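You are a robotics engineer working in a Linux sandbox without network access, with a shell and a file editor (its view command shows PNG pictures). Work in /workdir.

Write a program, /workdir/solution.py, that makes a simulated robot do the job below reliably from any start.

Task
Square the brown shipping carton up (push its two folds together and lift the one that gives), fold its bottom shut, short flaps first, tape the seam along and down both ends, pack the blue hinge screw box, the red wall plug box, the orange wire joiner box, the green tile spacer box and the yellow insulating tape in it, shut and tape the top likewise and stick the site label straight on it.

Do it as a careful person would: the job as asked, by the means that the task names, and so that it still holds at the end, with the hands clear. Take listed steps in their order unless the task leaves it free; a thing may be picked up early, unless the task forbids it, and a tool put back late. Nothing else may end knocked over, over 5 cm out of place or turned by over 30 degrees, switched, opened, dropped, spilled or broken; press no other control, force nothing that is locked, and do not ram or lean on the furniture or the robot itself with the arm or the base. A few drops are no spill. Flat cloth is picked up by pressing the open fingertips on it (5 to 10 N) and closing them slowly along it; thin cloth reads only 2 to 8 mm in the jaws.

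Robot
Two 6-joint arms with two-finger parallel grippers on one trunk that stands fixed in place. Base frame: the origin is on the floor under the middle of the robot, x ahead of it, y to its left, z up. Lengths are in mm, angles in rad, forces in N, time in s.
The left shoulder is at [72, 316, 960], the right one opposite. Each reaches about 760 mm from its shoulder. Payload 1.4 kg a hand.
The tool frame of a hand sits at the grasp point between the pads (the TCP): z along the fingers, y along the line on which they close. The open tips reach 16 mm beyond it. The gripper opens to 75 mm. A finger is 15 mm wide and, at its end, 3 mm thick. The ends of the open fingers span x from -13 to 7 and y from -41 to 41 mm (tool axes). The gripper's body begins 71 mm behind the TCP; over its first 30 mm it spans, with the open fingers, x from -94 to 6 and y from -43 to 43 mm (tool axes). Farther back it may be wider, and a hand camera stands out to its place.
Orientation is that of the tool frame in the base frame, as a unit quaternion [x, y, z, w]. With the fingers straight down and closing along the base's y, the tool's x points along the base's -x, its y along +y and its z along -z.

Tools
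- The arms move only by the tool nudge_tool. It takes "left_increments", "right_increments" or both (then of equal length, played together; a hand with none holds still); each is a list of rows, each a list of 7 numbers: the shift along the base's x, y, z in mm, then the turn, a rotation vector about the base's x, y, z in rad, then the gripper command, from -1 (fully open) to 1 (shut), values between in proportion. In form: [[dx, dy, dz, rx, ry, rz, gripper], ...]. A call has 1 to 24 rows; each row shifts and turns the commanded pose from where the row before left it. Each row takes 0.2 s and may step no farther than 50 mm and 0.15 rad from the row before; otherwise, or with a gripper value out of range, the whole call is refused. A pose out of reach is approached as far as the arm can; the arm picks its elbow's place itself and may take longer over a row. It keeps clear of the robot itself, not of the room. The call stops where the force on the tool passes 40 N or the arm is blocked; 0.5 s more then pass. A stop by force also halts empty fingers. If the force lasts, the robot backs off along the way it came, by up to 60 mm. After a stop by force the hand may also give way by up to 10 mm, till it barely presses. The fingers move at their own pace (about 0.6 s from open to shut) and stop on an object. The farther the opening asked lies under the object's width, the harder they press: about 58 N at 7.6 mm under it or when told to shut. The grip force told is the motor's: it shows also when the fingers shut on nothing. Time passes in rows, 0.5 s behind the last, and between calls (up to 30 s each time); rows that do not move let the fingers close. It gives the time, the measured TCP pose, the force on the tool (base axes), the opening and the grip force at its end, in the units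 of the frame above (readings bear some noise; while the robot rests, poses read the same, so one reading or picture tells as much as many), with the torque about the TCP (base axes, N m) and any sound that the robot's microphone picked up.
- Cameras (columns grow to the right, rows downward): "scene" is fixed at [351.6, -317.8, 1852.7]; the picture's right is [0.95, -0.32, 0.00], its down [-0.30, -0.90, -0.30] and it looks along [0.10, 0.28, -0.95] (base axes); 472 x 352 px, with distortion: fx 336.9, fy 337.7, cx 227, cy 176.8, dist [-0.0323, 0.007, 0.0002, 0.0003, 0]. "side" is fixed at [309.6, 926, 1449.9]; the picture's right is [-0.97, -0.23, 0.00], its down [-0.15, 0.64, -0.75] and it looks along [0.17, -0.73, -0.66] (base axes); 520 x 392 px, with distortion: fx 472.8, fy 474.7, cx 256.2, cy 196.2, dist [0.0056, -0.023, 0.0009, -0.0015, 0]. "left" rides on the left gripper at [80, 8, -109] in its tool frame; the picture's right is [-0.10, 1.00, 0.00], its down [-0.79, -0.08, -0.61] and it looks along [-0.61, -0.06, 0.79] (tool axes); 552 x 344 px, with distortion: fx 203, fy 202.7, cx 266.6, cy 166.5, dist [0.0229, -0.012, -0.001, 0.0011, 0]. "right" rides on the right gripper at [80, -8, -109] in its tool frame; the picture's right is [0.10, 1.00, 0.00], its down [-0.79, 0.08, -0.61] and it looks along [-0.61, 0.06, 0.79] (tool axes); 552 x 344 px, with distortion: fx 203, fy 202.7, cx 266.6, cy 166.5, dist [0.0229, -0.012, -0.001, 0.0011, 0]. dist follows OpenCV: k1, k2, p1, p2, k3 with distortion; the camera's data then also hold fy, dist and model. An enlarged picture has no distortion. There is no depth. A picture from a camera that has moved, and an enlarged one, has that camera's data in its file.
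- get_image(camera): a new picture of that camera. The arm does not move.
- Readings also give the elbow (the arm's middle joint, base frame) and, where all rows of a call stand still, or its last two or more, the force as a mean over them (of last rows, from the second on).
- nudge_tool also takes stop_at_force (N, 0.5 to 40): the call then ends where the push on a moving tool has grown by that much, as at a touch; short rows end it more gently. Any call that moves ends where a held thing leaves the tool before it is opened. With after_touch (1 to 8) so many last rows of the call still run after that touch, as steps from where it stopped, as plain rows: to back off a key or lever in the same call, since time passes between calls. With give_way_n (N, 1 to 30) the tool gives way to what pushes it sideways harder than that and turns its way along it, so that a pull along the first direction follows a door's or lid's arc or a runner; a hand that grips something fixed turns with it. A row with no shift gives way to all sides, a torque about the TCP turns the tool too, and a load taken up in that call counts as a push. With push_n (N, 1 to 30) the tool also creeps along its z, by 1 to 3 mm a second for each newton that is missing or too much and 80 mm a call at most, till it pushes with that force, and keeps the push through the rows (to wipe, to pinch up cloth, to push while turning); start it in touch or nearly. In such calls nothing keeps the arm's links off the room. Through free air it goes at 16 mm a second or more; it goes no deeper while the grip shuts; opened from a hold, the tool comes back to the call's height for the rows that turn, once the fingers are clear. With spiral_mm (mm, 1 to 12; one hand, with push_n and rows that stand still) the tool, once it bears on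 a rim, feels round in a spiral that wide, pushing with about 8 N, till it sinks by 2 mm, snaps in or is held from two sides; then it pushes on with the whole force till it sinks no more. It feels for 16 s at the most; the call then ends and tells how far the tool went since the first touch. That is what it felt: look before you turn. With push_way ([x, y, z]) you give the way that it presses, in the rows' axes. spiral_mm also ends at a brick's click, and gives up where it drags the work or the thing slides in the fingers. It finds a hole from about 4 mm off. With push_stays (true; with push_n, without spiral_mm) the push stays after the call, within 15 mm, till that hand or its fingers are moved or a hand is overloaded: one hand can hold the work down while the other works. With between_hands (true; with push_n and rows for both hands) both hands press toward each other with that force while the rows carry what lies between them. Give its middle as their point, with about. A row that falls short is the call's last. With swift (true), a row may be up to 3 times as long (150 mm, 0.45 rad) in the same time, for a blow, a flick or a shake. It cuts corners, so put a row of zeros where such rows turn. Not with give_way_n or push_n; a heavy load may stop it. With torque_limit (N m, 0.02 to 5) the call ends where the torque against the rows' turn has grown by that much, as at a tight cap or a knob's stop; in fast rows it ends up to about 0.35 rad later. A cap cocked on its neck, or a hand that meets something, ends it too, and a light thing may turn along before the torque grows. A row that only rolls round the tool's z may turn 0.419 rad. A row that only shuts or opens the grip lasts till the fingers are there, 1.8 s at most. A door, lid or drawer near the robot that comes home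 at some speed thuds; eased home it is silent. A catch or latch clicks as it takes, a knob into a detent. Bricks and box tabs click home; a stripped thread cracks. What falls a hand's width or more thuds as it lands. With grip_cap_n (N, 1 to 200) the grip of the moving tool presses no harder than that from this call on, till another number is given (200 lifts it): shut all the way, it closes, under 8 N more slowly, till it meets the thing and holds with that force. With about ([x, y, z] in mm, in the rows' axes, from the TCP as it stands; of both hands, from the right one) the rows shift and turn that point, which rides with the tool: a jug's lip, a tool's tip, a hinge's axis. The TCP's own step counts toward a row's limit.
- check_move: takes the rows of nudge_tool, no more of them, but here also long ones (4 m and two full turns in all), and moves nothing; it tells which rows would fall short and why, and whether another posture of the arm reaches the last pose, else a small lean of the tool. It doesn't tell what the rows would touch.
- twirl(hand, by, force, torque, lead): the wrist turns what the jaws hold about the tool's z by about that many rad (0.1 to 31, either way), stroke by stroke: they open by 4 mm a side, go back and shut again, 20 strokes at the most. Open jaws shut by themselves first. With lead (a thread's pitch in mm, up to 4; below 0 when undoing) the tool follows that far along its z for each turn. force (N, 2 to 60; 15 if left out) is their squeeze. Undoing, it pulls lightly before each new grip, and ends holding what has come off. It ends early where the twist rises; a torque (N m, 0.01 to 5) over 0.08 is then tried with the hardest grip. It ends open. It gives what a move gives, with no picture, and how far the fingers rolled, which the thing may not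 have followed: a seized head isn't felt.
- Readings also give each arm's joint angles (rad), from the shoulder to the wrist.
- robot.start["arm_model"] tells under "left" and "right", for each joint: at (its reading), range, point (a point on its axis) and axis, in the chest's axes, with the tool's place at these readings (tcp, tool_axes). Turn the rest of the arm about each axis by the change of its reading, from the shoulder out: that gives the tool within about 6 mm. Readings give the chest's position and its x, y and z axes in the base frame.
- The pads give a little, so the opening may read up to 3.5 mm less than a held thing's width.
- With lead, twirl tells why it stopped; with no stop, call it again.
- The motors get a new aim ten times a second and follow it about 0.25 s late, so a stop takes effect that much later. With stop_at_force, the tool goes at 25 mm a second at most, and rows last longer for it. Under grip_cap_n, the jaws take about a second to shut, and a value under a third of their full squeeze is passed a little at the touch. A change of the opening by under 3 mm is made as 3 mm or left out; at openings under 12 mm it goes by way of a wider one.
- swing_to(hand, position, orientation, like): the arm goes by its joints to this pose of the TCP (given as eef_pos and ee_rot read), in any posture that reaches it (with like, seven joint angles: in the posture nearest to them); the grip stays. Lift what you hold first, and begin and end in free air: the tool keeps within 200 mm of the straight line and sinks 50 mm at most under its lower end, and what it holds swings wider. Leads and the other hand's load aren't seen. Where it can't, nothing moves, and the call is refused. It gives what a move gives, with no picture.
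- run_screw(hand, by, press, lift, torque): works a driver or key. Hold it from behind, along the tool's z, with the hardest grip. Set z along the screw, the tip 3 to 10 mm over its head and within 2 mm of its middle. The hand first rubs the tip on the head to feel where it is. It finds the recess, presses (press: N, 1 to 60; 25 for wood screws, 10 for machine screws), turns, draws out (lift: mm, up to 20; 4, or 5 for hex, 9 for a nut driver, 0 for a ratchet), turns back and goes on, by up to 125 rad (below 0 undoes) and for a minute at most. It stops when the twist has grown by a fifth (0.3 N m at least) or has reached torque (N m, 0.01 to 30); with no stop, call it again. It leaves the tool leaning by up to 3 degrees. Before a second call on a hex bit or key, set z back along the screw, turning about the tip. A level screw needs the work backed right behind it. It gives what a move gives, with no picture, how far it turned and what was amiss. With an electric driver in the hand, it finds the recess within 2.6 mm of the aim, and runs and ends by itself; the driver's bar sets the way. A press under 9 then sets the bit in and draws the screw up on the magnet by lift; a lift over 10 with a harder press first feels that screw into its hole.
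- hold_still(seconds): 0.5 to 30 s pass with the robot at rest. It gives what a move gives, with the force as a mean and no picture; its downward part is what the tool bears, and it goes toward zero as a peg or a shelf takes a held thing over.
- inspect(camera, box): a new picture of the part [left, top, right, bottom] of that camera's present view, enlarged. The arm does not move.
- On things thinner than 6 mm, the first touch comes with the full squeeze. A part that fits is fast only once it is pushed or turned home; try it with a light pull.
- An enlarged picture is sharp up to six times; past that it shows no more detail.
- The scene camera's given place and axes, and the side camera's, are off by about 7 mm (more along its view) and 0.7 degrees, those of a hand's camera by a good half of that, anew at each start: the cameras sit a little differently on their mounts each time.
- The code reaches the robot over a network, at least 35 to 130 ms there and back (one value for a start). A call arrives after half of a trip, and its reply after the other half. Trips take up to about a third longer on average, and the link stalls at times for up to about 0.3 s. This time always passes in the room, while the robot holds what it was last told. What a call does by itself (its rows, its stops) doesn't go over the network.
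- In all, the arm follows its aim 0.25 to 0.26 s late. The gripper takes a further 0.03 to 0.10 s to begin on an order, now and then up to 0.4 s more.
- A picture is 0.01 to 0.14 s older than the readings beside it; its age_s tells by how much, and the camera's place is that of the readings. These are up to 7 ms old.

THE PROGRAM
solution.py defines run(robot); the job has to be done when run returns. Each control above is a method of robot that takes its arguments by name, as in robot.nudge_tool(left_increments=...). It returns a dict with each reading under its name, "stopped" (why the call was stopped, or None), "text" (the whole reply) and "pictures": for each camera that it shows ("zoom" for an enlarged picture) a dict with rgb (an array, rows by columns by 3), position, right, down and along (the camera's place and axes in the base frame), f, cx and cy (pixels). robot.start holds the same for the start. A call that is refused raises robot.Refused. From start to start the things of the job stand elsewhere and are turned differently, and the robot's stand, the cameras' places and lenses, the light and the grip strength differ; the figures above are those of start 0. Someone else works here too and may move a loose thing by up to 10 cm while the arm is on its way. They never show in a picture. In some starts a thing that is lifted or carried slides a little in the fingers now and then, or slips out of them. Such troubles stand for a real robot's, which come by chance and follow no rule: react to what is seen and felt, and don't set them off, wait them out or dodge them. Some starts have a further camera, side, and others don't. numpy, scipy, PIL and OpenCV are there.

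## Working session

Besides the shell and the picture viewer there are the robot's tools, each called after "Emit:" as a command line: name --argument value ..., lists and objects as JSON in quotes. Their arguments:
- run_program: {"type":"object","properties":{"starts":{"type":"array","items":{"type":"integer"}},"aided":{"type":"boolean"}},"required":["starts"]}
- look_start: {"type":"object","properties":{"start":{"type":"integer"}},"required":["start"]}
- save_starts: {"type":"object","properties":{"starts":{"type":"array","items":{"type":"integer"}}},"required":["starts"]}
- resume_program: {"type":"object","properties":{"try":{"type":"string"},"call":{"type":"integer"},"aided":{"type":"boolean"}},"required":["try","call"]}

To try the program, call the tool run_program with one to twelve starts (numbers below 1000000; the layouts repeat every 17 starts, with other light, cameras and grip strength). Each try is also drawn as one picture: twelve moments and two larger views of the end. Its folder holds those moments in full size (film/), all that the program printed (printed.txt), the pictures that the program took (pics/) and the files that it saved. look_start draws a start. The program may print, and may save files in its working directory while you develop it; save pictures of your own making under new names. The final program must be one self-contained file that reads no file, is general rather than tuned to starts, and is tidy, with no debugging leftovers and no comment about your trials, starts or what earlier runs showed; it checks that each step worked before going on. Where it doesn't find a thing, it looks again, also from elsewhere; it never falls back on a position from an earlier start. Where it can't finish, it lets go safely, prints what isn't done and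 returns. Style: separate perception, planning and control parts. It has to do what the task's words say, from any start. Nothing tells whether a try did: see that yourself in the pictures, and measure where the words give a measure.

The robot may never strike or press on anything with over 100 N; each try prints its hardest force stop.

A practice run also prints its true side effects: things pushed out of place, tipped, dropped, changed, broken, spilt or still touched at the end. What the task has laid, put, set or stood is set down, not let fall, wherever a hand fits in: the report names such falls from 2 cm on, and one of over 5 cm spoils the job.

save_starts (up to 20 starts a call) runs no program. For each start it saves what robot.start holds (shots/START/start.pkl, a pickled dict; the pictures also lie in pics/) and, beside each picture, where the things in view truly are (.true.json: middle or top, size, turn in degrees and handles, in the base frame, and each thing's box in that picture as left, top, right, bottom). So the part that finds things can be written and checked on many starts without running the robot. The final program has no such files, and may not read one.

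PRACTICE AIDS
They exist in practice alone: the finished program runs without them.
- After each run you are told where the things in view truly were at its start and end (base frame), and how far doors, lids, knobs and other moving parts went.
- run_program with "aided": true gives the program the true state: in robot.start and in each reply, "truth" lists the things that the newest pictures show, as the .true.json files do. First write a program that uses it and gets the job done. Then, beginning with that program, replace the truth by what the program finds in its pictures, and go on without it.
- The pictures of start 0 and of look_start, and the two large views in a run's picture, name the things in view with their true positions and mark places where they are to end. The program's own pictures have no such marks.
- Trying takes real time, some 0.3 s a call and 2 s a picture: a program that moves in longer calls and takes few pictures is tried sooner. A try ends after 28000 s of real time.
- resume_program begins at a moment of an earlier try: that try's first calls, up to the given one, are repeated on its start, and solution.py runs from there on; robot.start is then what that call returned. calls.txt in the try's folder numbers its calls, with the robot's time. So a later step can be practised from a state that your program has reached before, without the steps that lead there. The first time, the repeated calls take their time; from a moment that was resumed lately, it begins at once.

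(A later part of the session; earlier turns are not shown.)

Emit:
run_program --starts '[66,67,68,69,70,71,72,73,74,75,76,77]' --aided true

```text
start 66: the program ran to its end; ended at 1122 s after 852 calls; force stops 0; side effects: none; picture: runs/090_start66/film.png
truly, at the start (base frame, mm): brown shipping carton middle [404.0, -20.0, 742.0], turned -103.0 degrees; blue hinge screw box middle [299.0, 359.0, 759.0], turned 53.0 degrees; brown shipping carton inside top [361.0, -10.0, 828.0], turned -103.0 degrees; red wall plug box middle [407.0, 364.0, 760.0], turned -74.0 degrees; orange wire joiner box middle [536.0, 200.0, 758.0], turned 97.0 degrees; green tile spacer box middle [339.0, 230.0, 757.0], turned 58.0 degrees; yellow insulating tape middle [555.0, 367.0, 749.0], turned -28.0 degrees; site label middle [403.0, -553.0, 815.0], turned -109.0 degrees; label feeder middle [428.0, -561.0, 777.0], turned -109.0 degrees; brown shipping carton left bottom flap middle [324.0, 34.0, 749.0], turned to 0.0 degrees (shut 90.0, open 0.0); brown shipping carton left wall middle [412.0, 14.0, 749.0], turned to 2.0 degrees (shut 90.0, open 0.0); brown shipping carton front bottom flap middle [313.0, 1.0, 742.0], turned to 0.0 degrees (shut 90.0, open 0.0); brown shipping carton right wall middle [360.0, -220.0, 745.0], turned to 2.0 degrees (shut 90.0, open 0.0); brown shipping carton right bottom flap middle [272.0, -200.0, 745.0], turned to -0.0 degrees (shut 90.0, open 0.0); brown shipping carton left top flap middle [500.0, -5.0, 749.0], turned to 0.0 degrees (shut 90.0, open 0.0); brown shipping carton right top flap middle [447.0, -240.0, 745.0], turned to -0.0 degrees (shut 90.0, open 0.0)
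truly, at the end (base frame, mm): brown shipping carton middle [521.0, -15.0, 792.0], turned -90.0 degrees; blue hinge screw box middle [482.0, -79.0, 766.0], turned -91.0 degrees; brown shipping carton inside top [434.0, -15.0, 748.0], turned -90.0 degrees; red wall plug box middle [407.0, -76.0, 767.0], turned -86.0 degrees; orange wire joiner box middle [480.0, 9.0, 764.0], turned -92.0 degrees; green tile spacer box middle [407.0, 18.0, 764.0], turned -91.0 degrees; yellow insulating tape middle [446.0, -76.0, 796.0], turned -53.0 degrees; site label middle [390.0, -13.0, 846.0], turned 2.0 degrees; label feeder middle [428.0, -561.0, 777.0], turned -109.0 degrees; red tape gun middle [525.0, -364.0, 769.0], turned 0.0 degrees
truly, parts that move: brown shipping carton left bottom flap turns from 90 (shut) to 0 (open) degrees: 0 at the start, 0 to 120.6 on the way, 89.7 at the end; brown shipping carton left wall turns from 90 (shut) to 0 (open) degrees: 2 at the start, 2 to 89.7 on the way, 89.6 at the end; brown shipping carton front bottom flap turns from 90 (shut) to 0 (open) degrees: 0 at the start, -2.1 to 90.3 on the way, 90 at the end; brown shipping carton right wall turns from 90 (shut) to 0 (open) degrees: 2 at the start, 2 to 135 on the way, 89.6 at the end; brown shipping carton right bottom flap turns from 90 (shut) to 0 (open) degrees: -0 at the start, -0 to 118.7 on the way, 89.7 at the end; brown shipping carton left top flap turns from 90 (shut) to 0 (open) degrees: 0 at the start, 0 to 122.2 on the way, 89.9 at the end; brown shipping carton right top flap turns from 90 (shut) to 0 (open) degrees: -0 at the start, -1.5 to 111.6 on the way, 89.9 at the end; brown shipping carton back wall turns from 90 (shut) to 0 (open) degrees: 178 at the start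, 45 to 178 on the way, 90.4 at the end
reached the end, cpu 77

start 67: the program ran to its end; ended at 1882 s after 1710 calls; force stops 0; side effects: none; picture: runs/090_start67/film.png
truly, at the start (base frame, mm): brown shipping carton middle [520.0, 50.0, 742.0], turned -90.0 degrees; blue hinge screw box middle [462.0, 410.0, 759.0], turned 132.0 degrees; brown shipping carton inside top [475.0, 50.0, 828.0], turned -90.0 degrees; red wall plug box middle [440.0, 245.0, 760.0], turned -2.0 degrees; orange wire joiner box middle [567.0, 318.0, 758.0], turned 176.0 degrees; green tile spacer box middle [672.0, 232.0, 757.0], turned 41.0 degrees; yellow insulating tape middle [634.0, 423.0, 749.0], turned -103.0 degrees; site label middle [440.0, -465.0, 815.0], turned -90.0 degrees; label feeder middle [466.0, -465.0, 777.0], turned -90.0 degrees; brown shipping carton left bottom flap middle [430.0, 85.0, 749.0], turned to 0.0 degrees (shut 90.0, open 0.0); brown shipping carton front bottom flap middle [426.0, 50.0, 742.0], turned to 0.0 degrees (shut 90.0, open 0.0); brown shipping carton left wall middle [520.0, 85.0, 749.0], turned to 2.0 degrees (shut 90.0, open 0.0); red tape gun middle [544.0, -341.0, 769.0], turned 2.0 degrees; brown shipping carton right bottom flap middle [430.0, -155.0, 745.0], turned to -0.0 degrees (shut 90.0, open 0.0); brown shipping carton left top flap middle [610.0, 85.0, 749.0], turned to 0.0 degrees (shut 90.0, open 0.0); brown shipping carton back bottom flap middle [426.0, -120.0, 752.0], turned to 0.0 degrees (shut 90.0, open 0.0)
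truly, at the end (base frame, mm): brown shipping carton middle [514.0, -10.0, 792.0], turned -90.0 degrees; blue hinge screw box middle [474.0, -78.0, 766.0], turned 90.0 degrees; brown shipping carton inside top [428.0, -10.0, 748.0], turned -90.0 degrees; red wall plug box middle [395.0, -77.0, 767.0], turned -86.0 degrees; orange wire joiner box middle [469.0, 17.0, 764.0], turned 90.0 degrees; green tile spacer box middle [400.0, 19.0, 764.0], turned -91.0 degrees; yellow insulating tape middle [435.0, -69.0, 796.0], turned -170.0 degrees; site label middle [440.0, -465.0, 815.0], turned -90.0 degrees; brown shipping carton front top flap middle [471.0, -10.0, 843.0], turned to 90.2 degrees (shut 90.0, open 0.0); brown shipping carton right top flap middle [427.0, -90.0, 839.0], turned to 90.0 degrees (shut 90.0, open 0.0); brown shipping carton back top flap middle [384.0, -12.0, 843.0], turned to 90.2 degrees (shut 90.0, open 0.0); brown shipping carton left top flap middle [428.0, 68.0, 839.0], turned to 90.0 degrees (shut 90.0, open 0.0); red tape gun middle [658.0, -62.0, 786.0], turned 112.0 degrees; brown shipping carton right wall middle [428.0, -133.0, 792.0], turned to 89.1 degrees (shut 90.0, open 0.0); brown shipping carton front bottom flap middle [471.0, -10.0, 742.0], turned to 90.0 degrees (shut 90.0, open 0.0); brown shipping carton left wall middle [427.0, 111.0, 792.0], turned to 89.1 degrees (shut 90.0, open 0.0)
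truly, parts that move: brown shipping carton left bottom flap turns from 90 (shut) to 0 (open) degrees: 0 at the start, -0.2 to 118.6 on the way, 89.7 at the end; brown shipping carton front bottom flap turns from 90 (shut) to 0 (open) degrees: 0 at the start, -0.7 to 90.3 on the way, 90 at the end; brown shipping carton left wall turns from 90 (shut) to 0 (open) degrees: 2 at the start, 2 to 89.4 on the way, 89.1 at the end; brown shipping carton right bottom flap turns from 90 (shut) to 0 (open) degrees: -0 at the start, -0 to 120.6 on the way, 89.7 at the end; brown shipping carton left top flap turns from 90 (shut) to 0 (open) degrees: 0 at the start, 0 to 120.7 on the way, 90 at the end; brown shipping carton back bottom flap turns from 90 (shut) to 0 (open) degrees: 0 at the start, -12.7 to 90.3 on the way, 90 at the end; brown shipping carton back wall turns from 90 (shut) to 0 (open) degrees: 178 at the start, 45 to 178 on the way, 90.9 at the end; brown shipping carton front top flap turns from 90 (shut) to 0 (open) degrees: 0 at the start, -10.5 to 90.3 on the way, 90.2 at the end
gave up at 25 taping the top there is no way to move the tape gun from where it lies

start 68: the program ran to its end; ended at 1142 s after 882 calls; force stops 0; side effects: none; picture: runs/090_start68/film.png
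truly, at the start (base frame, mm): blue hinge screw box middle [398.0, 312.0, 759.0], turned 68.0 degrees; brown shipping carton inside top [475.0, 100.0, 828.0], turned -90.0 degrees; red wall plug box middle [418.0, 500.0, 760.0], turned -6.0 degrees; orange wire joiner box middle [703.0, 355.0, 758.0], turned -160.0 degrees; green tile spacer box middle [525.0, 311.0, 757.0], turned -90.0 degrees; yellow insulating tape middle [632.0, 482.0, 749.0], turned -110.0 degrees; site label middle [440.0, -415.0, 815.0], turned -90.0 degrees; brown shipping carton back bottom flap middle [426.0, -70.0, 752.0], turned to 0.0 degrees (shut 90.0, open 0.0); brown shipping carton right bottom flap middle [430.0, -105.0, 745.0], turned to -0.0 degrees (shut 90.0, open 0.0); brown shipping carton front bottom flap middle [426.0, 100.0, 742.0], turned to 0.0 degrees (shut 90.0, open 0.0); brown shipping carton left bottom flap middle [430.0, 135.0, 749.0], turned to 0.0 degrees (shut 90.0, open 0.0); brown shipping carton back wall middle [520.0, -70.0, 752.0], turned to 178.0 degrees (shut 90.0, open 0.0); brown shipping carton right wall middle [520.0, -105.0, 745.0], turned to 2.0 degrees (shut 90.0, open 0.0); brown shipping carton left wall middle [520.0, 135.0, 749.0], turned to 2.0 degrees (shut 90.0, open 0.0); brown shipping carton left top flap middle [610.0, 135.0, 749.0], turned to 0.0 degrees (shut 90.0, open 0.0); brown shipping carton back top flap middle [614.0, -70.0, 752.0], turned to 0.0 degrees (shut 90.0, open 0.0)
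truly, at the end (base frame, mm): brown shipping carton middle [520.0, -18.0, 792.0], turned -90.0 degrees; blue hinge screw box middle [478.0, -89.0, 766.0], turned -92.0 degrees; brown shipping carton inside top [433.0, -18.0, 748.0], turned -90.0 degrees; red wall plug box middle [409.0, -78.0, 767.0], turned -83.0 degrees; orange wire joiner box middle [481.0, 4.0, 764.0], turned 90.0 degrees; green tile spacer box middle [401.0, 18.0, 764.0], turned -91.0 degrees; yellow insulating tape middle [445.0, -80.0, 796.0], turned 149.0 degrees; site label middle [388.0, -19.0, 845.0], turned 5.0 degrees; label feeder middle [466.0, -415.0, 777.0], turned -90.0 degrees
truly, parts that move: brown shipping carton back bottom flap turns from 90 (shut) to 0 (open) degrees: 0 at the start, -13 to 90.3 on the way, 90 at the end; brown shipping carton right bottom flap turns from 90 (shut) to 0 (open) degrees: -0 at the start, -0 to 120.2 on the way, 89.7 at the end; brown shipping carton front bottom flap turns from 90 (shut) to 0 (open) degrees: 0 at the start, -1.9 to 90.3 on the way, 90 at the end; brown shipping carton left bottom flap turns from 90 (shut) to 0 (open) degrees: 0 at the start, 0 to 114.8 on the way, 89.7 at the end; brown shipping carton back wall turns from 90 (shut) to 0 (open) degrees: 178 at the start, 45 to 178 on the way, 91.1 at the end; brown shipping carton right wall turns from 90 (shut) to 0 (open) degrees: 2 at the start, 2 to 135 on the way, 88.9 at the end; brown shipping carton left wall turns from 90 (shut) to 0 (open) degrees: 2 at the start, 2 to 89.9 on the way, 88.9 at the end; brown shipping carton left top flap turns from 90 (shut) to 0 (open) degrees: 0 at the start, 0 to 122.3 on the way, 89.8 at the end
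reached the end, cpu 84

start 69: the program ran to its end; ended at 1223 s after 871 calls; force stops 0; side effects: none; picture: runs/090_start69/film.png
truly, at the start (base frame, mm): brown shipping carton middle [470.0, 50.0, 742.0], turned -90.0 degrees; blue hinge screw box middle [350.0, 421.0, 759.0], turned -91.0 degrees; brown shipping carton inside top [425.0, 50.0, 828.0], turned -90.0 degrees; red wall plug box middle [390.0, 245.0, 760.0], turned -2.0 degrees; orange wire joiner box middle [492.0, 441.0, 758.0], turned -33.0 degrees; green tile spacer box middle [606.0, 247.0, 757.0], turned 48.0 degrees; yellow insulating tape middle [635.0, 362.0, 749.0], turned -11.0 degrees; site label middle [390.0, -465.0, 815.0], turned -90.0 degrees; brown shipping carton back bottom flap middle [376.0, -120.0, 752.0], turned to 0.0 degrees (shut 90.0, open 0.0); brown shipping carton right bottom flap middle [380.0, -155.0, 745.0], turned to -0.0 degrees (shut 90.0, open 0.0); brown shipping carton front bottom flap middle [376.0, 50.0, 742.0], turned to 0.0 degrees (shut 90.0, open 0.0); brown shipping carton left bottom flap middle [380.0, 85.0, 749.0], turned to 0.0 degrees (shut 90.0, open 0.0); brown shipping carton back wall middle [470.0, -120.0, 752.0], turned to 178.0 degrees (shut 90.0, open 0.0); brown shipping carton right wall middle [470.0, -155.0, 745.0], turned to 2.0 degrees (shut 90.0, open 0.0); brown shipping carton left wall middle [470.0, 85.0, 749.0], turned to 2.0 degrees (shut 90.0, open 0.0); brown shipping carton back top flap middle [564.0, -120.0, 752.0], turned to 0.0 degrees (shut 90.0, open 0.0)
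truly, at the end (base frame, mm): brown shipping carton middle [526.0, -11.0, 792.0], turned -88.0 degrees; blue hinge screw box middle [491.0, -78.0, 766.0], turned 92.0 degrees; brown shipping carton inside top [439.0, -14.0, 748.0], turned -88.0 degrees; red wall plug box middle [412.0, -83.0, 767.0], turned -88.0 degrees; orange wire joiner box middle [489.0, 15.0, 764.0], turned -92.0 degrees; green tile spacer box middle [408.0, 13.0, 764.0], turned -88.0 degrees; yellow insulating tape middle [452.0, -78.0, 796.0], turned -59.0 degrees; site label middle [403.0, -21.0, 845.0], turned -1.0 degrees; label feeder middle [416.0, -465.0, 777.0], turned -90.0 degrees; red tape gun middle [497.0, -330.0, 769.0], turned 2.0 degrees
truly, parts that move: brown shipping carton back bottom flap turns from 90 (shut) to 0 (open) degrees: 0 at the start, -12.2 to 90.3 on the way, 90 at the end; brown shipping carton right bottom flap turns from 90 (shut) to 0 (open) degrees: -0 at the start, -0.1 to 117.4 on the way, 89.7 at the end; brown shipping carton front bottom flap turns from 90 (shut) to 0 (open) degrees: 0 at the start, -2.3 to 90.3 on the way, 90 at the end; brown shipping carton left bottom flap turns from 90 (shut) to 0 (open) degrees: 0 at the start, -0.4 to 122.7 on the way, 89.7 at the end; brown shipping carton back wall turns from 90 (shut) to 0 (open) degrees: 178 at the start, 45 to 178 on the way, 91.6 at the end; brown shipping carton right wall turns from 90 (shut) to 0 (open) degrees: 2 at the start, 2 to 135 on the way, 88.4 at the end; brown shipping carton left wall turns from 90 (shut) to 0 (open) degrees: 2 at the start, 2 to 89.8 on the way, 88.4 at the end; brown shipping carton back top flap turns from 90 (shut) to 0 (open) degrees: 0 at the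 start, -1.9 to 90.3 on the way, 90.2 at the end
reached the end, cpu 85

start 70: the program ran to its end; ended at 1227 s after 905 calls; force stops 0; side effects: none; picture: runs/090_start70/film.png
truly, at the start (base frame, mm): brown shipping carton middle [465.0, 7.0, 742.0], turned -100.0 degrees; blue hinge screw box middle [431.0, 344.0, 759.0], turned 139.0 degrees; brown shipping carton inside top [421.0, 15.0, 828.0], turned -100.0 degrees; red wall plug box middle [298.0, 207.0, 760.0], turned 111.0 degrees; orange wire joiner box middle [410.0, 226.0, 758.0], turned 11.0 degrees; green tile spacer box middle [541.0, 203.0, 757.0], turned -175.0 degrees; yellow insulating tape middle [597.0, 290.0, 749.0], turned 1.0 degrees; site label middle [363.0, -529.0, 815.0], turned -84.0 degrees; brown shipping carton back bottom flap middle [343.0, -143.0, 752.0], turned to 0.0 degrees (shut 90.0, open 0.0); brown shipping carton right bottom flap middle [340.0, -179.0, 745.0], turned to -0.0 degrees (shut 90.0, open 0.0); brown shipping carton back wall middle [435.0, -160.0, 752.0], turned to 178.0 degrees (shut 90.0, open 0.0); brown shipping carton front bottom flap middle [373.0, 24.0, 742.0], turned to 0.0 degrees (shut 90.0, open 0.0); brown shipping carton left bottom flap middle [383.0, 58.0, 749.0], turned to 0.0 degrees (shut 90.0, open 0.0); brown shipping carton left wall middle [471.0, 42.0, 749.0], turned to 2.0 degrees (shut 90.0, open 0.0); brown shipping carton back top flap middle [527.0, -177.0, 752.0], turned to 0.0 degrees (shut 90.0, open 0.0); brown shipping carton front top flap middle [557.0, -9.0, 742.0], turned to 0.0 degrees (shut 90.0, open 0.0)
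truly, at the end (base frame, mm): brown shipping carton middle [525.0, -16.0, 792.0], turned -89.0 degrees; brown shipping carton inside top [438.0, -17.0, 748.0], turned -89.0 degrees; red wall plug box middle [410.0, -81.0, 767.0], turned 95.0 degrees; orange wire joiner box middle [485.0, 13.0, 765.0], turned -93.0 degrees; green tile spacer box middle [406.0, 20.0, 764.0], turned 90.0 degrees; yellow insulating tape middle [446.0, -72.0, 796.0], turned -100.0 degrees; site label middle [396.0, -16.0, 845.0], turned -1.0 degrees; label feeder middle [389.0, -526.0, 777.0], turned -83.0 degrees; red tape gun middle [433.0, -365.0, 769.0], turned -6.0 degrees
truly, parts that move: brown shipping carton back bottom flap turns from 90 (shut) to 0 (open) degrees: 0 at the start, -13.5 to 90.3 on the way, 90 at the end; brown shipping carton right bottom flap turns from 90 (shut) to 0 (open) degrees: -0 at the start, -0 to 119.4 on the way, 89.7 at the end; brown shipping carton back wall turns from 90 (shut) to 0 (open) degrees: 178 at the start, 45 to 178 on the way, 91.3 at the end; brown shipping carton front bottom flap turns from 90 (shut) to 0 (open) degrees: 0 at the start, -1.9 to 90.3 on the way, 90 at the end; brown shipping carton left bottom flap turns from 90 (shut) to 0 (open) degrees: 0 at the start, 0 to 120.5 on the way, 89.7 at the end; brown shipping carton left wall turns from 90 (shut) to 0 (open) degrees: 2 at the start, 2 to 89.9 on the way, 88.7 at the end; brown shipping carton back top flap turns from 90 (shut) to 0 (open) degrees: 0 at the start, -1.5 to 90.3 on the way, 90.2 at the end; brown shipping carton front top flap turns from 90 (shut) to 0 (open) degrees: 0 at the start, -10.5 to 90.3 on the way, 90.2 at the end
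reached the end, cpu 77

start 71: the program ran to its end; ended at 1449 s after 1231 calls; force stops 0; side effects: px label is still touched; picture: runs/090_start71/film.png
truly, at the start (base frame, mm): brown shipping carton middle [405.0, -25.0, 742.0], turned -73.0 degrees; blue hinge screw box middle [632.0, 261.0, 759.0], turned 175.0 degrees; brown shipping carton inside top [362.0, -38.0, 828.0], turned -73.0 degrees; red wall plug box middle [317.0, 290.0, 760.0], turned 79.0 degrees; orange wire joiner box middle [416.0, 284.0, 758.0], turned -32.0 degrees; green tile spacer box middle [428.0, 179.0, 757.0], turned 72.0 degrees; yellow insulating tape middle [677.0, 352.0, 749.0], turned 29.0 degrees; site label middle [512.0, -556.0, 815.0], turned -129.0 degrees; brown shipping carton right bottom flap middle [380.0, -247.0, 745.0], turned to -0.0 degrees (shut 90.0, open 0.0); brown shipping carton back bottom flap middle [366.0, -215.0, 752.0], turned to 0.0 degrees (shut 90.0, open 0.0); label feeder middle [532.0, -573.0, 777.0], turned -129.0 degrees; red tape gun middle [530.0, -385.0, 769.0], turned 10.0 degrees; brown shipping carton back wall middle [455.0, -187.0, 752.0], turned to 178.0 degrees (shut 90.0, open 0.0)
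truly, at the end (base frame, mm): brown shipping carton middle [515.0, -12.0, 792.0], turned -90.0 degrees; blue hinge screw box middle [478.0, -78.0, 766.0], turned 89.0 degrees; brown shipping carton inside top [428.0, -12.0, 748.0], turned -90.0 degrees; red wall plug box middle [401.0, -77.0, 767.0], turned 89.0 degrees; orange wire joiner box middle [476.0, 9.0, 764.0], turned -99.0 degrees; green tile spacer box middle [400.0, 18.0, 764.0], turned -90.0 degrees; yellow insulating tape middle [441.0, -76.0, 796.0], turned -48.0 degrees; site label middle [305.0, -528.0, 1042.0], turned -40.0 degrees; label feeder middle [523.0, -568.0, 777.0], turned -129.0 degrees; red tape gun middle [538.0, -394.0, 769.0], turned 10.0 degrees
truly, parts that move: brown shipping carton right bottom flap turns from 90 (shut) to 0 (open) degrees: -0 at the start, -0 to 122.7 on the way, 89.7 at the end; brown shipping carton back bottom flap turns from 90 (shut) to 0 (open) degrees: 0 at the start, -13.3 to 90.3 on the way, 90 at the end; brown shipping carton back wall turns from 90 (shut) to 0 (open) degrees: 178 at the start, 45 to 178 on the way, 91.4 at the end; brown shipping carton left top flap turns from 90 (shut) to 0 (open) degrees: 0 at the start, 0 to 117.8 on the way, 89.8 at the end; brown shipping carton left wall turns from 90 (shut) to 0 (open) degrees: 2 at the start, 2 to 135 on the way, 88.6 at the end; brown shipping carton front top flap turns from 90 (shut) to 0 (open) degrees: 0 at the start, -8.7 to 90.3 on the way, 90.1 at the end; brown shipping carton left bottom flap turns from 90 (shut) to 0 (open) degrees: 0 at the start, 0 to 120.3 on the way, 89.7 at the end; brown shipping carton front bottom flap turns from 90 (shut) to 0 (open) degrees: 0 at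 the start, -2.4 to 90.3 on the way, 90 at the end
gave up at 26 sticking the label on the label is not on its feeder

start 72: the program ran to its end; ended at 1105 s after 839 calls; force stops 0; side effects: none; picture: runs/090_start72/film.png
truly, at the start (base frame, mm): brown shipping carton middle [499.0, 107.0, 742.0], turned -83.0 degrees; blue hinge screw box middle [369.0, 295.0, 759.0], turned 110.0 degrees; brown shipping carton inside top [455.0, 101.0, 828.0], turned -83.0 degrees; red wall plug box middle [479.0, 466.0, 760.0], turned 114.0 degrees; orange wire joiner box middle [537.0, 361.0, 758.0], turned -15.0 degrees; green tile spacer box middle [357.0, 452.0, 757.0], turned -69.0 degrees; yellow insulating tape middle [637.0, 421.0, 749.0], turned -110.0 degrees; site label middle [427.0, -442.0, 815.0], turned -72.0 degrees; brown shipping carton back bottom flap middle [428.0, -74.0, 752.0], turned to 0.0 degrees (shut 90.0, open 0.0); brown shipping carton front bottom flap middle [406.0, 95.0, 742.0], turned to 0.0 degrees (shut 90.0, open 0.0); brown shipping carton right bottom flap middle [436.0, -108.0, 745.0], turned to -0.0 degrees (shut 90.0, open 0.0); brown shipping carton left bottom flap middle [406.0, 130.0, 749.0], turned to 0.0 degrees (shut 90.0, open 0.0); brown shipping carton back wall middle [521.0, -62.0, 752.0], turned to 178.0 degrees (shut 90.0, open 0.0); brown shipping carton left wall middle [495.0, 142.0, 749.0], turned to 2.0 degrees (shut 90.0, open 0.0); brown shipping carton back top flap middle [614.0, -50.0, 752.0], turned to 0.0 degrees (shut 90.0, open 0.0); brown shipping carton front top flap middle [592.0, 119.0, 742.0], turned to 0.0 degrees (shut 90.0, open 0.0)
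truly, at the end (base frame, mm): brown shipping carton middle [518.0, -9.0, 792.0], turned -91.0 degrees; blue hinge screw box middle [480.0, -74.0, 766.0], turned 87.0 degrees; brown shipping carton inside top [431.0, -8.0, 748.0], turned -91.0 degrees; red wall plug box middle [401.0, -73.0, 767.0], turned 89.0 degrees; orange wire joiner box middle [479.0, 22.0, 765.0], turned -91.0 degrees; yellow insulating tape middle [443.0, -67.0, 796.0], turned 154.0 degrees; site label middle [388.0, -7.0, 845.0], turned 2.0 degrees; label feeder middle [451.0, -435.0, 777.0], turned -72.0 degrees
truly, parts that move: brown shipping carton back bottom flap turns from 90 (shut) to 0 (open) degrees: 0 at the start, -12.6 to 90.3 on the way, 90 at the end; brown shipping carton front bottom flap turns from 90 (shut) to 0 (open) degrees: 0 at the start, -3.8 to 90.3 on the way, 90 at the end; brown shipping carton right bottom flap turns from 90 (shut) to 0 (open) degrees: -0 at the start, -0 to 122.2 on the way, 89.7 at the end; brown shipping carton left bottom flap turns from 90 (shut) to 0 (open) degrees: 0 at the start, -0.6 to 122.3 on the way, 89.7 at the end; brown shipping carton back wall turns from 90 (shut) to 0 (open) degrees: 178 at the start, 45 to 178 on the way, 91.5 at the end; brown shipping carton left wall turns from 90 (shut) to 0 (open) degrees: 2 at the start, 2 to 89.5 on the way, 88.5 at the end; brown shipping carton back top flap turns from 90 (shut) to 0 (open) degrees: 0 at the start, -1.7 to 90.3 on the way, 90 at the end; brown shipping carton front top flap turns from 90 (shut) to 0 (open) degrees: 0 at the start, -7.9 to 90.3 on the way, 90.1 at the end
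reached the end, cpu 78

start 73: the program ran to its end; ended at 1337 s after 1040 calls; force stops 0; side effects: none; picture: runs/090_start73/film.png
truly, at the start (base frame, mm): brown shipping carton middle [370.0, 0.0, 742.0], turned -90.0 degrees; blue hinge screw box middle [293.0, 357.0, 759.0], turned 36.0 degrees; brown shipping carton inside top [325.0, 0.0, 828.0], turned -90.0 degrees; red wall plug box middle [255.0, 186.0, 760.0], turned 117.0 degrees; orange wire joiner box middle [459.0, 380.0, 758.0], turned -22.0 degrees; green tile spacer box middle [366.0, 179.0, 757.0], turned -135.0 degrees; yellow insulating tape middle [540.0, 229.0, 749.0], turned -3.0 degrees; site label middle [290.0, -515.0, 815.0], turned -90.0 degrees; brown shipping carton front bottom flap middle [276.0, 0.0, 742.0], turned to 0.0 degrees (shut 90.0, open 0.0); brown shipping carton left bottom flap middle [280.0, 35.0, 749.0], turned to 0.0 degrees (shut 90.0, open 0.0); brown shipping carton back bottom flap middle [276.0, -170.0, 752.0], turned to 0.0 degrees (shut 90.0, open 0.0); brown shipping carton left wall middle [370.0, 35.0, 749.0], turned to 2.0 degrees (shut 90.0, open 0.0); brown shipping carton back wall middle [370.0, -170.0, 752.0], turned to 178.0 degrees (shut 90.0, open 0.0); brown shipping carton right bottom flap middle [280.0, -205.0, 745.0], turned to -0.0 degrees (shut 90.0, open 0.0); brown shipping carton left top flap middle [460.0, 35.0, 749.0], turned to 0.0 degrees (shut 90.0, open 0.0); brown shipping carton right wall middle [370.0, -205.0, 745.0], turned to 2.0 degrees (shut 90.0, open 0.0)
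truly, at the end (base frame, mm): brown shipping carton middle [512.0, -15.0, 792.0], turned -89.0 degrees; blue hinge screw box middle [474.0, -84.0, 766.0], turned -90.0 degrees; brown shipping carton inside top [425.0, -16.0, 748.0], turned -89.0 degrees; red wall plug box middle [397.0, -85.0, 767.0], turned 94.0 degrees; orange wire joiner box middle [473.0, 10.0, 764.0], turned -93.0 degrees; green tile spacer box middle [393.0, 16.0, 764.0], turned 91.0 degrees; yellow insulating tape middle [436.0, -74.0, 796.0], turned -100.0 degrees; site label middle [385.0, -23.0, 845.0], turned -1.0 degrees; label feeder middle [316.0, -515.0, 777.0], turned -90.0 degrees; red tape gun middle [399.0, -379.0, 769.0], turned 3.0 degrees
truly, parts that move: brown shipping carton front bottom flap turns from 90 (shut) to 0 (open) degrees: 0 at the start, -2.2 to 90.3 on the way, 90 at the end; brown shipping carton left bottom flap turns from 90 (shut) to 0 (open) degrees: 0 at the start, -0.4 to 119.1 on the way, 89.7 at the end; brown shipping carton back bottom flap turns from 90 (shut) to 0 (open) degrees: 0 at the start, -13.5 to 90.3 on the way, 90 at the end; brown shipping carton left wall turns from 90 (shut) to 0 (open) degrees: 2 at the start, 2 to 89.5 on the way, 87.9 at the end; brown shipping carton back wall turns from 90 (shut) to 0 (open) degrees: 178 at the start, 45 to 178 on the way, 92.1 at the end; brown shipping carton right bottom flap turns from 90 (shut) to 0 (open) degrees: -0 at the start, -0 to 119.5 on the way, 89.7 at the end; brown shipping carton left top flap turns from 90 (shut) to 0 (open) degrees: 0 at the start, 0 to 120.6 on the way, 89.8 at the end; brown shipping carton right wall turns from 90 (shut) to 0 (open) degrees: 2 at the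 start, 2 to 135 on the way, 87.9 at the end
reached the end, cpu 92

start 74: the program ran to its end; ended at 1019 s after 917 calls; force stops 0; side effects: none; picture: runs/090_start74/film.png
truly, at the start (base frame, mm): brown shipping carton middle [381.0, 43.0, 742.0], turned -83.0 degrees; blue hinge screw box middle [375.0, 400.0, 759.0], turned -103.0 degrees; brown shipping carton inside top [337.0, 38.0, 828.0], turned -83.0 degrees; red wall plug box middle [339.0, 281.0, 760.0], turned -111.0 degrees; orange wire joiner box middle [573.0, 176.0, 758.0], turned 96.0 degrees; green tile spacer box middle [454.0, 231.0, 757.0], turned 12.0 degrees; yellow insulating tape middle [524.0, 382.0, 749.0], turned 116.0 degrees; site label middle [334.0, -505.0, 815.0], turned -113.0 degrees; label feeder middle [358.0, -515.0, 777.0], turned -113.0 degrees; red tape gun middle [454.0, -339.0, 769.0], turned -1.0 degrees; brown shipping carton left bottom flap middle [288.0, 67.0, 749.0], turned to 0.0 degrees (shut 90.0, open 0.0); brown shipping carton left wall middle [377.0, 78.0, 749.0], turned to 2.0 degrees (shut 90.0, open 0.0); brown shipping carton front bottom flap middle [288.0, 32.0, 742.0], turned to 0.0 degrees (shut 90.0, open 0.0); brown shipping carton left top flap middle [466.0, 89.0, 749.0], turned to 0.0 degrees (shut 90.0, open 0.0); brown shipping carton right bottom flap middle [316.0, -171.0, 745.0], turned to -0.0 degrees (shut 90.0, open 0.0); brown shipping carton back bottom flap middle [308.0, -137.0, 752.0], turned to 0.0 degrees (shut 90.0, open 0.0)
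truly, at the end (base frame, mm): brown shipping carton middle [338.0, 2.0, 876.0], turned -92.0 degrees; blue hinge screw box middle [375.0, 400.0, 759.0], turned -103.0 degrees; brown shipping carton inside top [424.0, -1.0, 921.0], turned -92.0 degrees; red wall plug box middle [338.0, 281.0, 760.0], turned -111.0 degrees; orange wire joiner box middle [650.0, 179.0, 758.0], turned 94.0 degrees; green tile spacer box middle [454.0, 260.0, 757.0], turned 2.0 degrees; yellow insulating tape middle [524.0, 382.0, 749.0], turned 116.0 degrees; site label middle [334.0, -505.0, 815.0], turned -113.0 degrees; brown shipping carton right wall middle [420.0, -125.0, 876.0], turned to 88.3 degrees (shut 90.0, open 0.0); red tape gun middle [457.0, -351.0, 769.0], turned 0.0 degrees; brown shipping carton right top flap middle [420.0, -125.0, 787.0], turned to 0.0 degrees (shut 90.0, open 0.0); brown shipping carton right bottom flap middle [423.0, -82.0, 923.0], turned to 89.8 degrees (shut 90.0, open 0.0); brown shipping carton back wall middle [511.0, -9.0, 876.0], turned to 91.7 degrees (shut 90.0, open 0.0); brown shipping carton back bottom flap middle [468.0, -7.0, 927.0], turned to 90.0 degrees (shut 90.0, open 0.0); brown shipping carton back top flap middle [510.0, -9.0, 783.0], turned to 1.3 degrees (shut 90.0, open 0.0); brown shipping carton front bottom flap middle [381.0, 1.0, 927.0], turned to 90.0 degrees (shut 90.0, open 0.0)
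truly, parts that move: brown shipping carton left bottom flap turns from 90 (shut) to 0 (open) degrees: 0 at the start, 0 to 121.6 on the way, 89.8 at the end; brown shipping carton left wall turns from 90 (shut) to 0 (open) degrees: 2 at the start, 2 to 89 on the way, 88.3 at the end; brown shipping carton front bottom flap turns from 90 (shut) to 0 (open) degrees: 0 at the start, -2 to 90.3 on the way, 90 at the end; brown shipping carton left top flap turns from 90 (shut) to 0 (open) degrees: 0 at the start, 0 to 0 on the way, 0 at the end; brown shipping carton right bottom flap turns from 90 (shut) to 0 (open) degrees: -0 at the start, -0 to 121 on the way, 89.8 at the end; brown shipping carton back bottom flap turns from 90 (shut) to 0 (open) degrees: 0 at the start, -12.9 to 90.3 on the way, 90 at the end; brown shipping carton right wall turns from 90 (shut) to 0 (open) degrees: 2 at the start, 2 to 135 on the way, 88.3 at the end; brown shipping carton back wall turns from 90 (shut) to 0 (open) degrees: 178 at the start, 45 to 178 on the way, 91.7 at the end
gave up at 10 taping the bottom a move is out of reach

start 75: the program ran to its end; ended at 1177 s after 860 calls; force stops 0; side effects: none; picture: runs/090_start75/film.png
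truly, at the start (base frame, mm): blue hinge screw box middle [353.0, 405.0, 759.0], turned 166.0 degrees; brown shipping carton inside top [421.0, 31.0, 828.0], turned -107.0 degrees; red wall plug box middle [424.0, 232.0, 760.0], turned -176.0 degrees; orange wire joiner box middle [457.0, 330.0, 758.0], turned 107.0 degrees; green tile spacer box middle [617.0, 207.0, 757.0], turned -137.0 degrees; yellow insulating tape middle [557.0, 375.0, 749.0], turned -154.0 degrees; site label middle [349.0, -523.0, 815.0], turned -104.0 degrees; brown shipping carton back bottom flap middle [324.0, -117.0, 752.0], turned to 0.0 degrees (shut 90.0, open 0.0); brown shipping carton front bottom flap middle [373.0, 46.0, 742.0], turned to 0.0 degrees (shut 90.0, open 0.0); brown shipping carton back wall middle [414.0, -144.0, 752.0], turned to 178.0 degrees (shut 90.0, open 0.0); brown shipping carton left bottom flap middle [387.0, 78.0, 749.0], turned to 0.0 degrees (shut 90.0, open 0.0); brown shipping carton left wall middle [473.0, 52.0, 749.0], turned to 2.0 degrees (shut 90.0, open 0.0); brown shipping carton back top flap middle [503.0, -172.0, 752.0], turned to 0.0 degrees (shut 90.0, open 0.0); brown shipping carton front top flap middle [553.0, -9.0, 742.0], turned to 0.0 degrees (shut 90.0, open 0.0); brown shipping carton left top flap middle [559.0, 26.0, 749.0], turned to 0.0 degrees (shut 90.0, open 0.0); red tape gun middle [496.0, -359.0, 769.0], turned -5.0 degrees
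truly, at the end (base frame, mm): brown shipping carton middle [513.0, -16.0, 792.0], turned -89.0 degrees; blue hinge screw box middle [476.0, -89.0, 766.0], turned 91.0 degrees; brown shipping carton inside top [427.0, -18.0, 748.0], turned -89.0 degrees; red wall plug box middle [398.0, -89.0, 767.0], turned 90.0 degrees; green tile spacer box middle [392.0, 14.0, 764.0], turned 90.0 degrees; yellow insulating tape middle [439.0, -77.0, 796.0], turned -170.0 degrees; site label middle [387.0, -20.0, 845.0], turned 1.0 degrees; label feeder middle [374.0, -529.0, 777.0], turned -104.0 degrees; red tape gun middle [499.0, -369.0, 769.0], turned -5.0 degrees
truly, parts that move: brown shipping carton back bottom flap turns from 90 (shut) to 0 (open) degrees: 0 at the start, -13.1 to 90.3 on the way, 90 at the end; brown shipping carton front bottom flap turns from 90 (shut) to 0 (open) degrees: 0 at the start, -2.2 to 90.3 on the way, 90 at the end; brown shipping carton back wall turns from 90 (shut) to 0 (open) degrees: 178 at the start, 45 to 178 on the way, 90.1 at the end; brown shipping carton left bottom flap turns from 90 (shut) to 0 (open) degrees: 0 at the start, -0.2 to 114.2 on the way, 89.7 at the end; brown shipping carton left wall turns from 90 (shut) to 0 (open) degrees: 2 at the start, 2 to 89.9 on the way, 89.9 at the end; brown shipping carton back top flap turns from 90 (shut) to 0 (open) degrees: 0 at the start, -2 to 90.3 on the way, 90.1 at the end; brown shipping carton front top flap turns from 90 (shut) to 0 (open) degrees: 0 at the start, -9.2 to 90.3 on the way, 90.1 at the end; brown shipping carton left top flap turns from 90 (shut) to 0 (open) degrees: 0 at the start, 0 to 119.6 on the way, 89.8 at the end
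reached the end, cpu 107

start 76: the program ran to its end; ended at 1181 s after 852 calls; force stops 0; side effects: none; picture: runs/090_start76/film.png
truly, at the start (base frame, mm): brown shipping carton middle [470.0, 0.0, 742.0], turned -90.0 degrees; blue hinge screw box middle [334.0, 324.0, 759.0], turned 128.0 degrees; brown shipping carton inside top [425.0, 0.0, 828.0], turned -90.0 degrees; red wall plug box middle [338.0, 191.0, 760.0], turned 36.0 degrees; orange wire joiner box middle [647.0, 234.0, 758.0], turned 154.0 degrees; green tile spacer box middle [455.0, 246.0, 757.0], turned -9.0 degrees; yellow insulating tape middle [480.0, 332.0, 749.0], turned 23.0 degrees; site label middle [390.0, -515.0, 815.0], turned -90.0 degrees; brown shipping carton back bottom flap middle [376.0, -170.0, 752.0], turned to 0.0 degrees (shut 90.0, open 0.0); brown shipping carton front bottom flap middle [376.0, 0.0, 742.0], turned to 0.0 degrees (shut 90.0, open 0.0); brown shipping carton left bottom flap middle [380.0, 35.0, 749.0], turned to 0.0 degrees (shut 90.0, open 0.0); brown shipping carton back wall middle [470.0, -170.0, 752.0], turned to 178.0 degrees (shut 90.0, open 0.0); brown shipping carton left wall middle [470.0, 35.0, 749.0], turned to 2.0 degrees (shut 90.0, open 0.0); brown shipping carton back top flap middle [564.0, -170.0, 752.0], turned to 0.0 degrees (shut 90.0, open 0.0); brown shipping carton front top flap middle [564.0, 0.0, 742.0], turned to 0.0 degrees (shut 90.0, open 0.0); brown shipping carton left top flap middle [560.0, 35.0, 749.0], turned to 0.0 degrees (shut 90.0, open 0.0)
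truly, at the end (base frame, mm): brown shipping carton middle [521.0, -5.0, 792.0], turned -89.0 degrees; brown shipping carton inside top [434.0, -6.0, 748.0], turned -89.0 degrees; red wall plug box middle [407.0, -71.0, 767.0], turned -87.0 degrees; orange wire joiner box middle [484.0, 21.0, 764.0], turned 84.0 degrees; green tile spacer box middle [404.0, 26.0, 764.0], turned -89.0 degrees; yellow insulating tape middle [446.0, -66.0, 796.0], turned 7.0 degrees; site label middle [392.0, -4.0, 845.0], turned 5.0 degrees; label feeder middle [416.0, -515.0, 777.0], turned -90.0 degrees; red tape gun middle [497.0, -377.0, 769.0], turned 3.0 degrees
truly, parts that move: brown shipping carton back bottom flap turns from 90 (shut) to 0 (open) degrees: 0 at the start, -14.8 to 90.3 on the way, 90 at the end; brown shipping carton front bottom flap turns from 90 (shut) to 0 (open) degrees: 0 at the start, -1.6 to 90.3 on the way, 90 at the end; brown shipping carton left bottom flap turns from 90 (shut) to 0 (open) degrees: 0 at the start, 0 to 112.9 on the way, 89.7 at the end; brown shipping carton back wall turns from 90 (shut) to 0 (open) degrees: 178 at the start, 45 to 178 on the way, 92.1 at the end; brown shipping carton left wall turns from 90 (shut) to 0 (open) degrees: 2 at the start, 2 to 89.4 on the way, 87.9 at the end; brown shipping carton back top flap turns from 90 (shut) to 0 (open) degrees: 0 at the start, -1.7 to 90.3 on the way, 90.2 at the end; brown shipping carton front top flap turns from 90 (shut) to 0 (open) degrees: 0 at the start, -9.3 to 90.3 on the way, 90.2 at the end; brown shipping carton left top flap turns from 90 (shut) to 0 (open) degrees: 0 at the start, 0 to 122.9 on the way, 89.9 at the end
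reached the end, cpu 73

start 77: the program ran to its end; ended at 1132 s after 811 calls; force stops 0; side effects: none; picture: runs/090_start77/film.png
truly, at the start (base frame, mm): brown shipping carton middle [437.0, 26.0, 742.0], turned -83.0 degrees; blue hinge screw box middle [430.0, 354.0, 759.0], turned 91.0 degrees; brown shipping carton inside top [393.0, 20.0, 828.0], turned -83.0 degrees; red wall plug box middle [337.0, 292.0, 760.0], turned -115.0 degrees; orange wire joiner box middle [633.0, 298.0, 758.0], turned 80.0 degrees; green tile spacer box middle [538.0, 265.0, 757.0], turned 119.0 degrees; yellow insulating tape middle [641.0, 445.0, 749.0], turned 59.0 degrees; site label middle [450.0, -507.0, 815.0], turned -78.0 degrees; label feeder middle [476.0, -502.0, 777.0], turned -78.0 degrees; brown shipping carton right bottom flap middle [374.0, -189.0, 745.0], turned to -0.0 degrees (shut 90.0, open 0.0); brown shipping carton back bottom flap middle [366.0, -155.0, 752.0], turned to 0.0 degrees (shut 90.0, open 0.0); red tape gun middle [535.0, -323.0, 769.0], turned -9.0 degrees; brown shipping carton back wall middle [459.0, -143.0, 752.0], turned to 178.0 degrees (shut 90.0, open 0.0); brown shipping carton right top flap middle [553.0, -166.0, 745.0], turned to -0.0 degrees (shut 90.0, open 0.0); brown shipping carton back top flap middle [552.0, -131.0, 752.0], turned to 0.0 degrees (shut 90.0, open 0.0)
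truly, at the end (base frame, mm): brown shipping carton middle [522.0, -6.0, 792.0], turned -89.0 degrees; blue hinge screw box middle [482.0, -75.0, 766.0], turned 91.0 degrees; brown shipping carton inside top [436.0, -9.0, 748.0], turned -89.0 degrees; red wall plug box middle [408.0, -79.0, 767.0], turned 94.0 degrees; orange wire joiner box middle [484.0, 17.0, 764.0], turned 89.0 degrees; green tile spacer box middle [404.0, 21.0, 764.0], turned 92.0 degrees; yellow insulating tape middle [450.0, -73.0, 796.0], turned -5.0 degrees; site label middle [394.0, -11.0, 845.0], turned 4.0 degrees; label feeder middle [476.0, -502.0, 777.0], turned -78.0 degrees; red tape gun middle [538.0, -328.0, 769.0], turned -8.0 degrees
truly, parts that move: brown shipping carton right bottom flap turns from 90 (shut) to 0 (open) degrees: -0 at the start, -0 to 122.8 on the way, 89.7 at the end; brown shipping carton back bottom flap turns from 90 (shut) to 0 (open) degrees: 0 at the start, -13.4 to 90.3 on the way, 90 at the end; brown shipping carton back wall turns from 90 (shut) to 0 (open) degrees: 178 at the start, 45 to 178 on the way, 91.7 at the end; brown shipping carton right top flap turns from 90 (shut) to 0 (open) degrees: -0 at the start, -1.5 to 111.6 on the way, 89.9 at the end; brown shipping carton back top flap turns from 90 (shut) to 0 (open) degrees: 0 at the start, -1.5 to 90.3 on the way, 90.1 at the end; brown shipping carton left wall turns from 90 (shut) to 0 (open) degrees: 2 at the start, 2 to 89.7 on the way, 88.3 at the end; brown shipping carton left top flap turns from 90 (shut) to 0 (open) degrees: 0 at the start, 0 to 115.8 on the way, 89.9 at the end; brown shipping carton left bottom flap turns from 90 (shut) to 0 (open) degrees: 0 at the start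, 0 to 121.2 on the way, 89.7 at the end
reached the end, cpu 74
```

```bash
cd /workdir
awk '/^== /{on=($2==26)} on' runs/090_start71/log.txt | sed 's/ | S.*//' | cut -c1-150 | head -50; grep -h "LABEL" runs/090*/log.txt | paste - - | cut -c1-140
```

```text
== 26 sticking the label on (resume at 938, t=1192)
#942 sight_label:4 R(353 -431 1019) e(1 -1 3) F(1 0 1) w74.9
#945 stick_label:5 L(288 513 1070) e(-0 -4 4) F(0 -0 -0) w0.0 R(353 -431 1017) e(1 -1 1) F(-1 -0 0) w30.0
#947 stick_label:7 R(463 -521 828) e(2 -2 2) F(0 -0 -0) w30.0
#949 stick_label:8 R(460 -517 826) e(2 -2 3) F(1 0 1) w30.0
#951 stick_label:8 R(460 -517 826) e(1 -0 3) F(-1 -0 0) w30.0
#953 stick_label:8 R(460 -518 824) e(1 -0 1) F(-1 -0 1) w30.0
#955 stick_label:9 R(488 -535 815) e(-0 -1 3) F(-0 0 1) w30.0
#957 stick_label:10 R(490 -536 819) e(1 -2 8) F(-3 1 1) w5.1
#959 stick_label:11 R(489 -537 877) e(-1 -2 -48) F(0 -2 -1) w0.4 stopped in row 10 (right hand): the held thing left the tool; the commanded pose is n
   !! step failed: the move was stopped: stopped in row 10 (right hand): the held thing left the tool; the commanded pose is now the measured one
#961 wait:1
#963 recover:10 L(288 513 1069) e(-0 0 -1) F(-0 -2 -1) w0.0
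#965 recover:10 R(489 -538 877) e(-0 -0 -0) F(-0 -1 1) w0.4
#967 recover:16 R(290 -514 1065) e(1 -1 -2) F(0 -0 0) w0.4
   SEEN S(432 -15) y0.2 s2 (90 90 90 90)  TRUE S(428 -14) y0.0 s1 (90 90 90 90) fits (1.32) 1 1.32
   LABEL at (-127 -516) yaw -41 False
== 26 sticking the label on (resume at 967, t=1220)
#971 sight_label:4 R(336 -545 913) e(-0 1 3) F(1 -1 1) w0.4
#974 sweep:3 L(84 511 1009) e(2 0 -2) F(1 3 1) w0.0
#976 sweep:3 R(85 -505 1012) e(-0 -0 -1) F(0 1 -0) w0.4
#985 sweep:6 R(305 -351 956) e(-2 0 1) F(-1 -0 -0) w0.4
#988 sweep:6 R(328 -415 972) e(1 1 -1) F(1 -0 0) w0.4
#991 sweep:6 R(326 -241 903) e(2 -1 2) F(0 -1 0) w0.4
#994 sweep:6 R(555 -480 923) e(-3 1 -1) F(-2 0 0) w0.4
#997 sight_label:4 R(442 -575 952) e(1 1 -0) F(-4 4 -1) w0.4
#1000 sweep:3 R(87 -508 1014) e(2 -3 1) F(0 -1 1) w0.4
#1009 sweep:6 R(243 -462 970) e(-7 -6 2) F(-0 -0 0) w0.4
#1011 sweep:6 R(250 -455 968) e(1 1 -0) F(0 -0 -1) w0.4
#1014 sweep:6 R(373 -452 977) e(-1 -2 0) F(-4 0 -2) w0.4
#1017 sweep:6 R(490 -471 887) e(1 3 3) F(3 -2 -0) w0.4
#1020 sweep:6 R(476 -355 993) e(-0 -1 -1) F(1 0 0) w0.4
#1023 sight_label:4 R(458 -543 930) e(0 2 1) F(-2 1 -0) w0.4
#1026 sweep:3 R(88 -507 1013) e(3 -2 0) F(0 1 -0) w0.4
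#1035 sweep:6 R(294 -430 983) e(-1 1 1) F(-1 -0 1) w0.4
#1038 sweep:6 R(328 -493 955) e(-3 3 1) F(-2 1 -1) w0.4
#1041 sweep:6 R(325 -273 887) e(1 -0 3) F(1 0 1) w0.4
#1044 sweep:6 R(567 -384 913) e(-2 5 1) F(-1 0 0) w0.4
   !! step failed: the label is not on its feeder
#1047 wait:1
#1049 recover:10 L(82 510 1008) e(-0 -0 -0) F(0 1 0) w0.0
#1051 recover:10 R(566 -386 914) e(-0 1 -0) F(-1 0 -1) w0.4
#1053 recover:16 L(288 515 1063) e(-1 -1 -3) F(-2 0 -1) w0.0
#1055 recover:16 R(292 -514 1067) e(3 -1 0) F(1 0 -1) w0.4
   SEEN S(432 -14) y0.2 s2 (90 90 90 90)  TRUE S(428 -14) y0.0 s1 (90 90 90 90) fits (1.31) 1 1.31
   LABEL at (-123 -516) yaw -41 False
== 26 sticking the label on (resume at 1055, t=1294)
#1059 sight_label:4 R(447 -471 895) e(-2 0 1) F(-2 1 -0) w0.4
#1062 sweep:3 L(84 512 1011) e(2 1 0) F(0 2 2) w0.0
#1064 sweep:3 R(87 -506 1015) e(2 -1 2) F(-0 -2 2) w0.4
   LABEL at (-30 -539) yaw -19 False	   LABEL seen off (0 -1 0) -1.2 true (-39 7) yaw 0
   LABEL at (-44 2) yaw 2 True	   LABEL at (6 -398) yaw -1 False
   LABEL seen off (0 3 0) -2.1 true (-45 5) yaw 2	   LABEL at (-45 -1) yaw 5 True
   LABEL at (-47 -452) yaw -1 False	   LABEL seen off (0 4 0) 0.8 true (-46 -3) yaw -2
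   LABEL at (-36 -7) yaw -3 True	   LABEL at (-75 -513) yaw 5 False
   LABEL seen off (0 3 0) 3.4 true (-46 6) yaw 1	   LABEL at (-42 1) yaw -2 True
   LABEL at (84 -544) yaw -39 False	   LABEL at (-127 -516) yaw -41 False
   LABEL at (-123 -516) yaw -41 False	   LABEL at (-124 -514) yaw -40 False
   LABEL at (-123 -516) yaw -40 False	   LABEL at (-4 -435) yaw 19 False
   LABEL seen off (0 -1 0) -2.8 true (-39 8) yaw 0	   LABEL at (-43 1) yaw 3 True
   LABEL at (-135 -499) yaw -1 False	   LABEL seen off (0 1 0) 5.5 true (-40 -2) yaw 3
   LABEL at (-40 -7) yaw -2 True	   LABEL at (-78 -505) yaw -15 False
   LABEL seen off (0 2 0) 1.8 true (-44 2) yaw 2	   LABEL at (-40 -2) yaw 0 True
   LABEL at (-44 -510) yaw -1 False	   LABEL seen off (0 2 0) -3.0 true (-43 9) yaw 0
   LABEL at (-42 2) yaw 4 True	   LABEL at (14 -498) yaw 11 False
   LABEL seen off (0 1 0) -2.5 true (-42 5) yaw 0	   LABEL at (-42 -2) yaw 3 True
```

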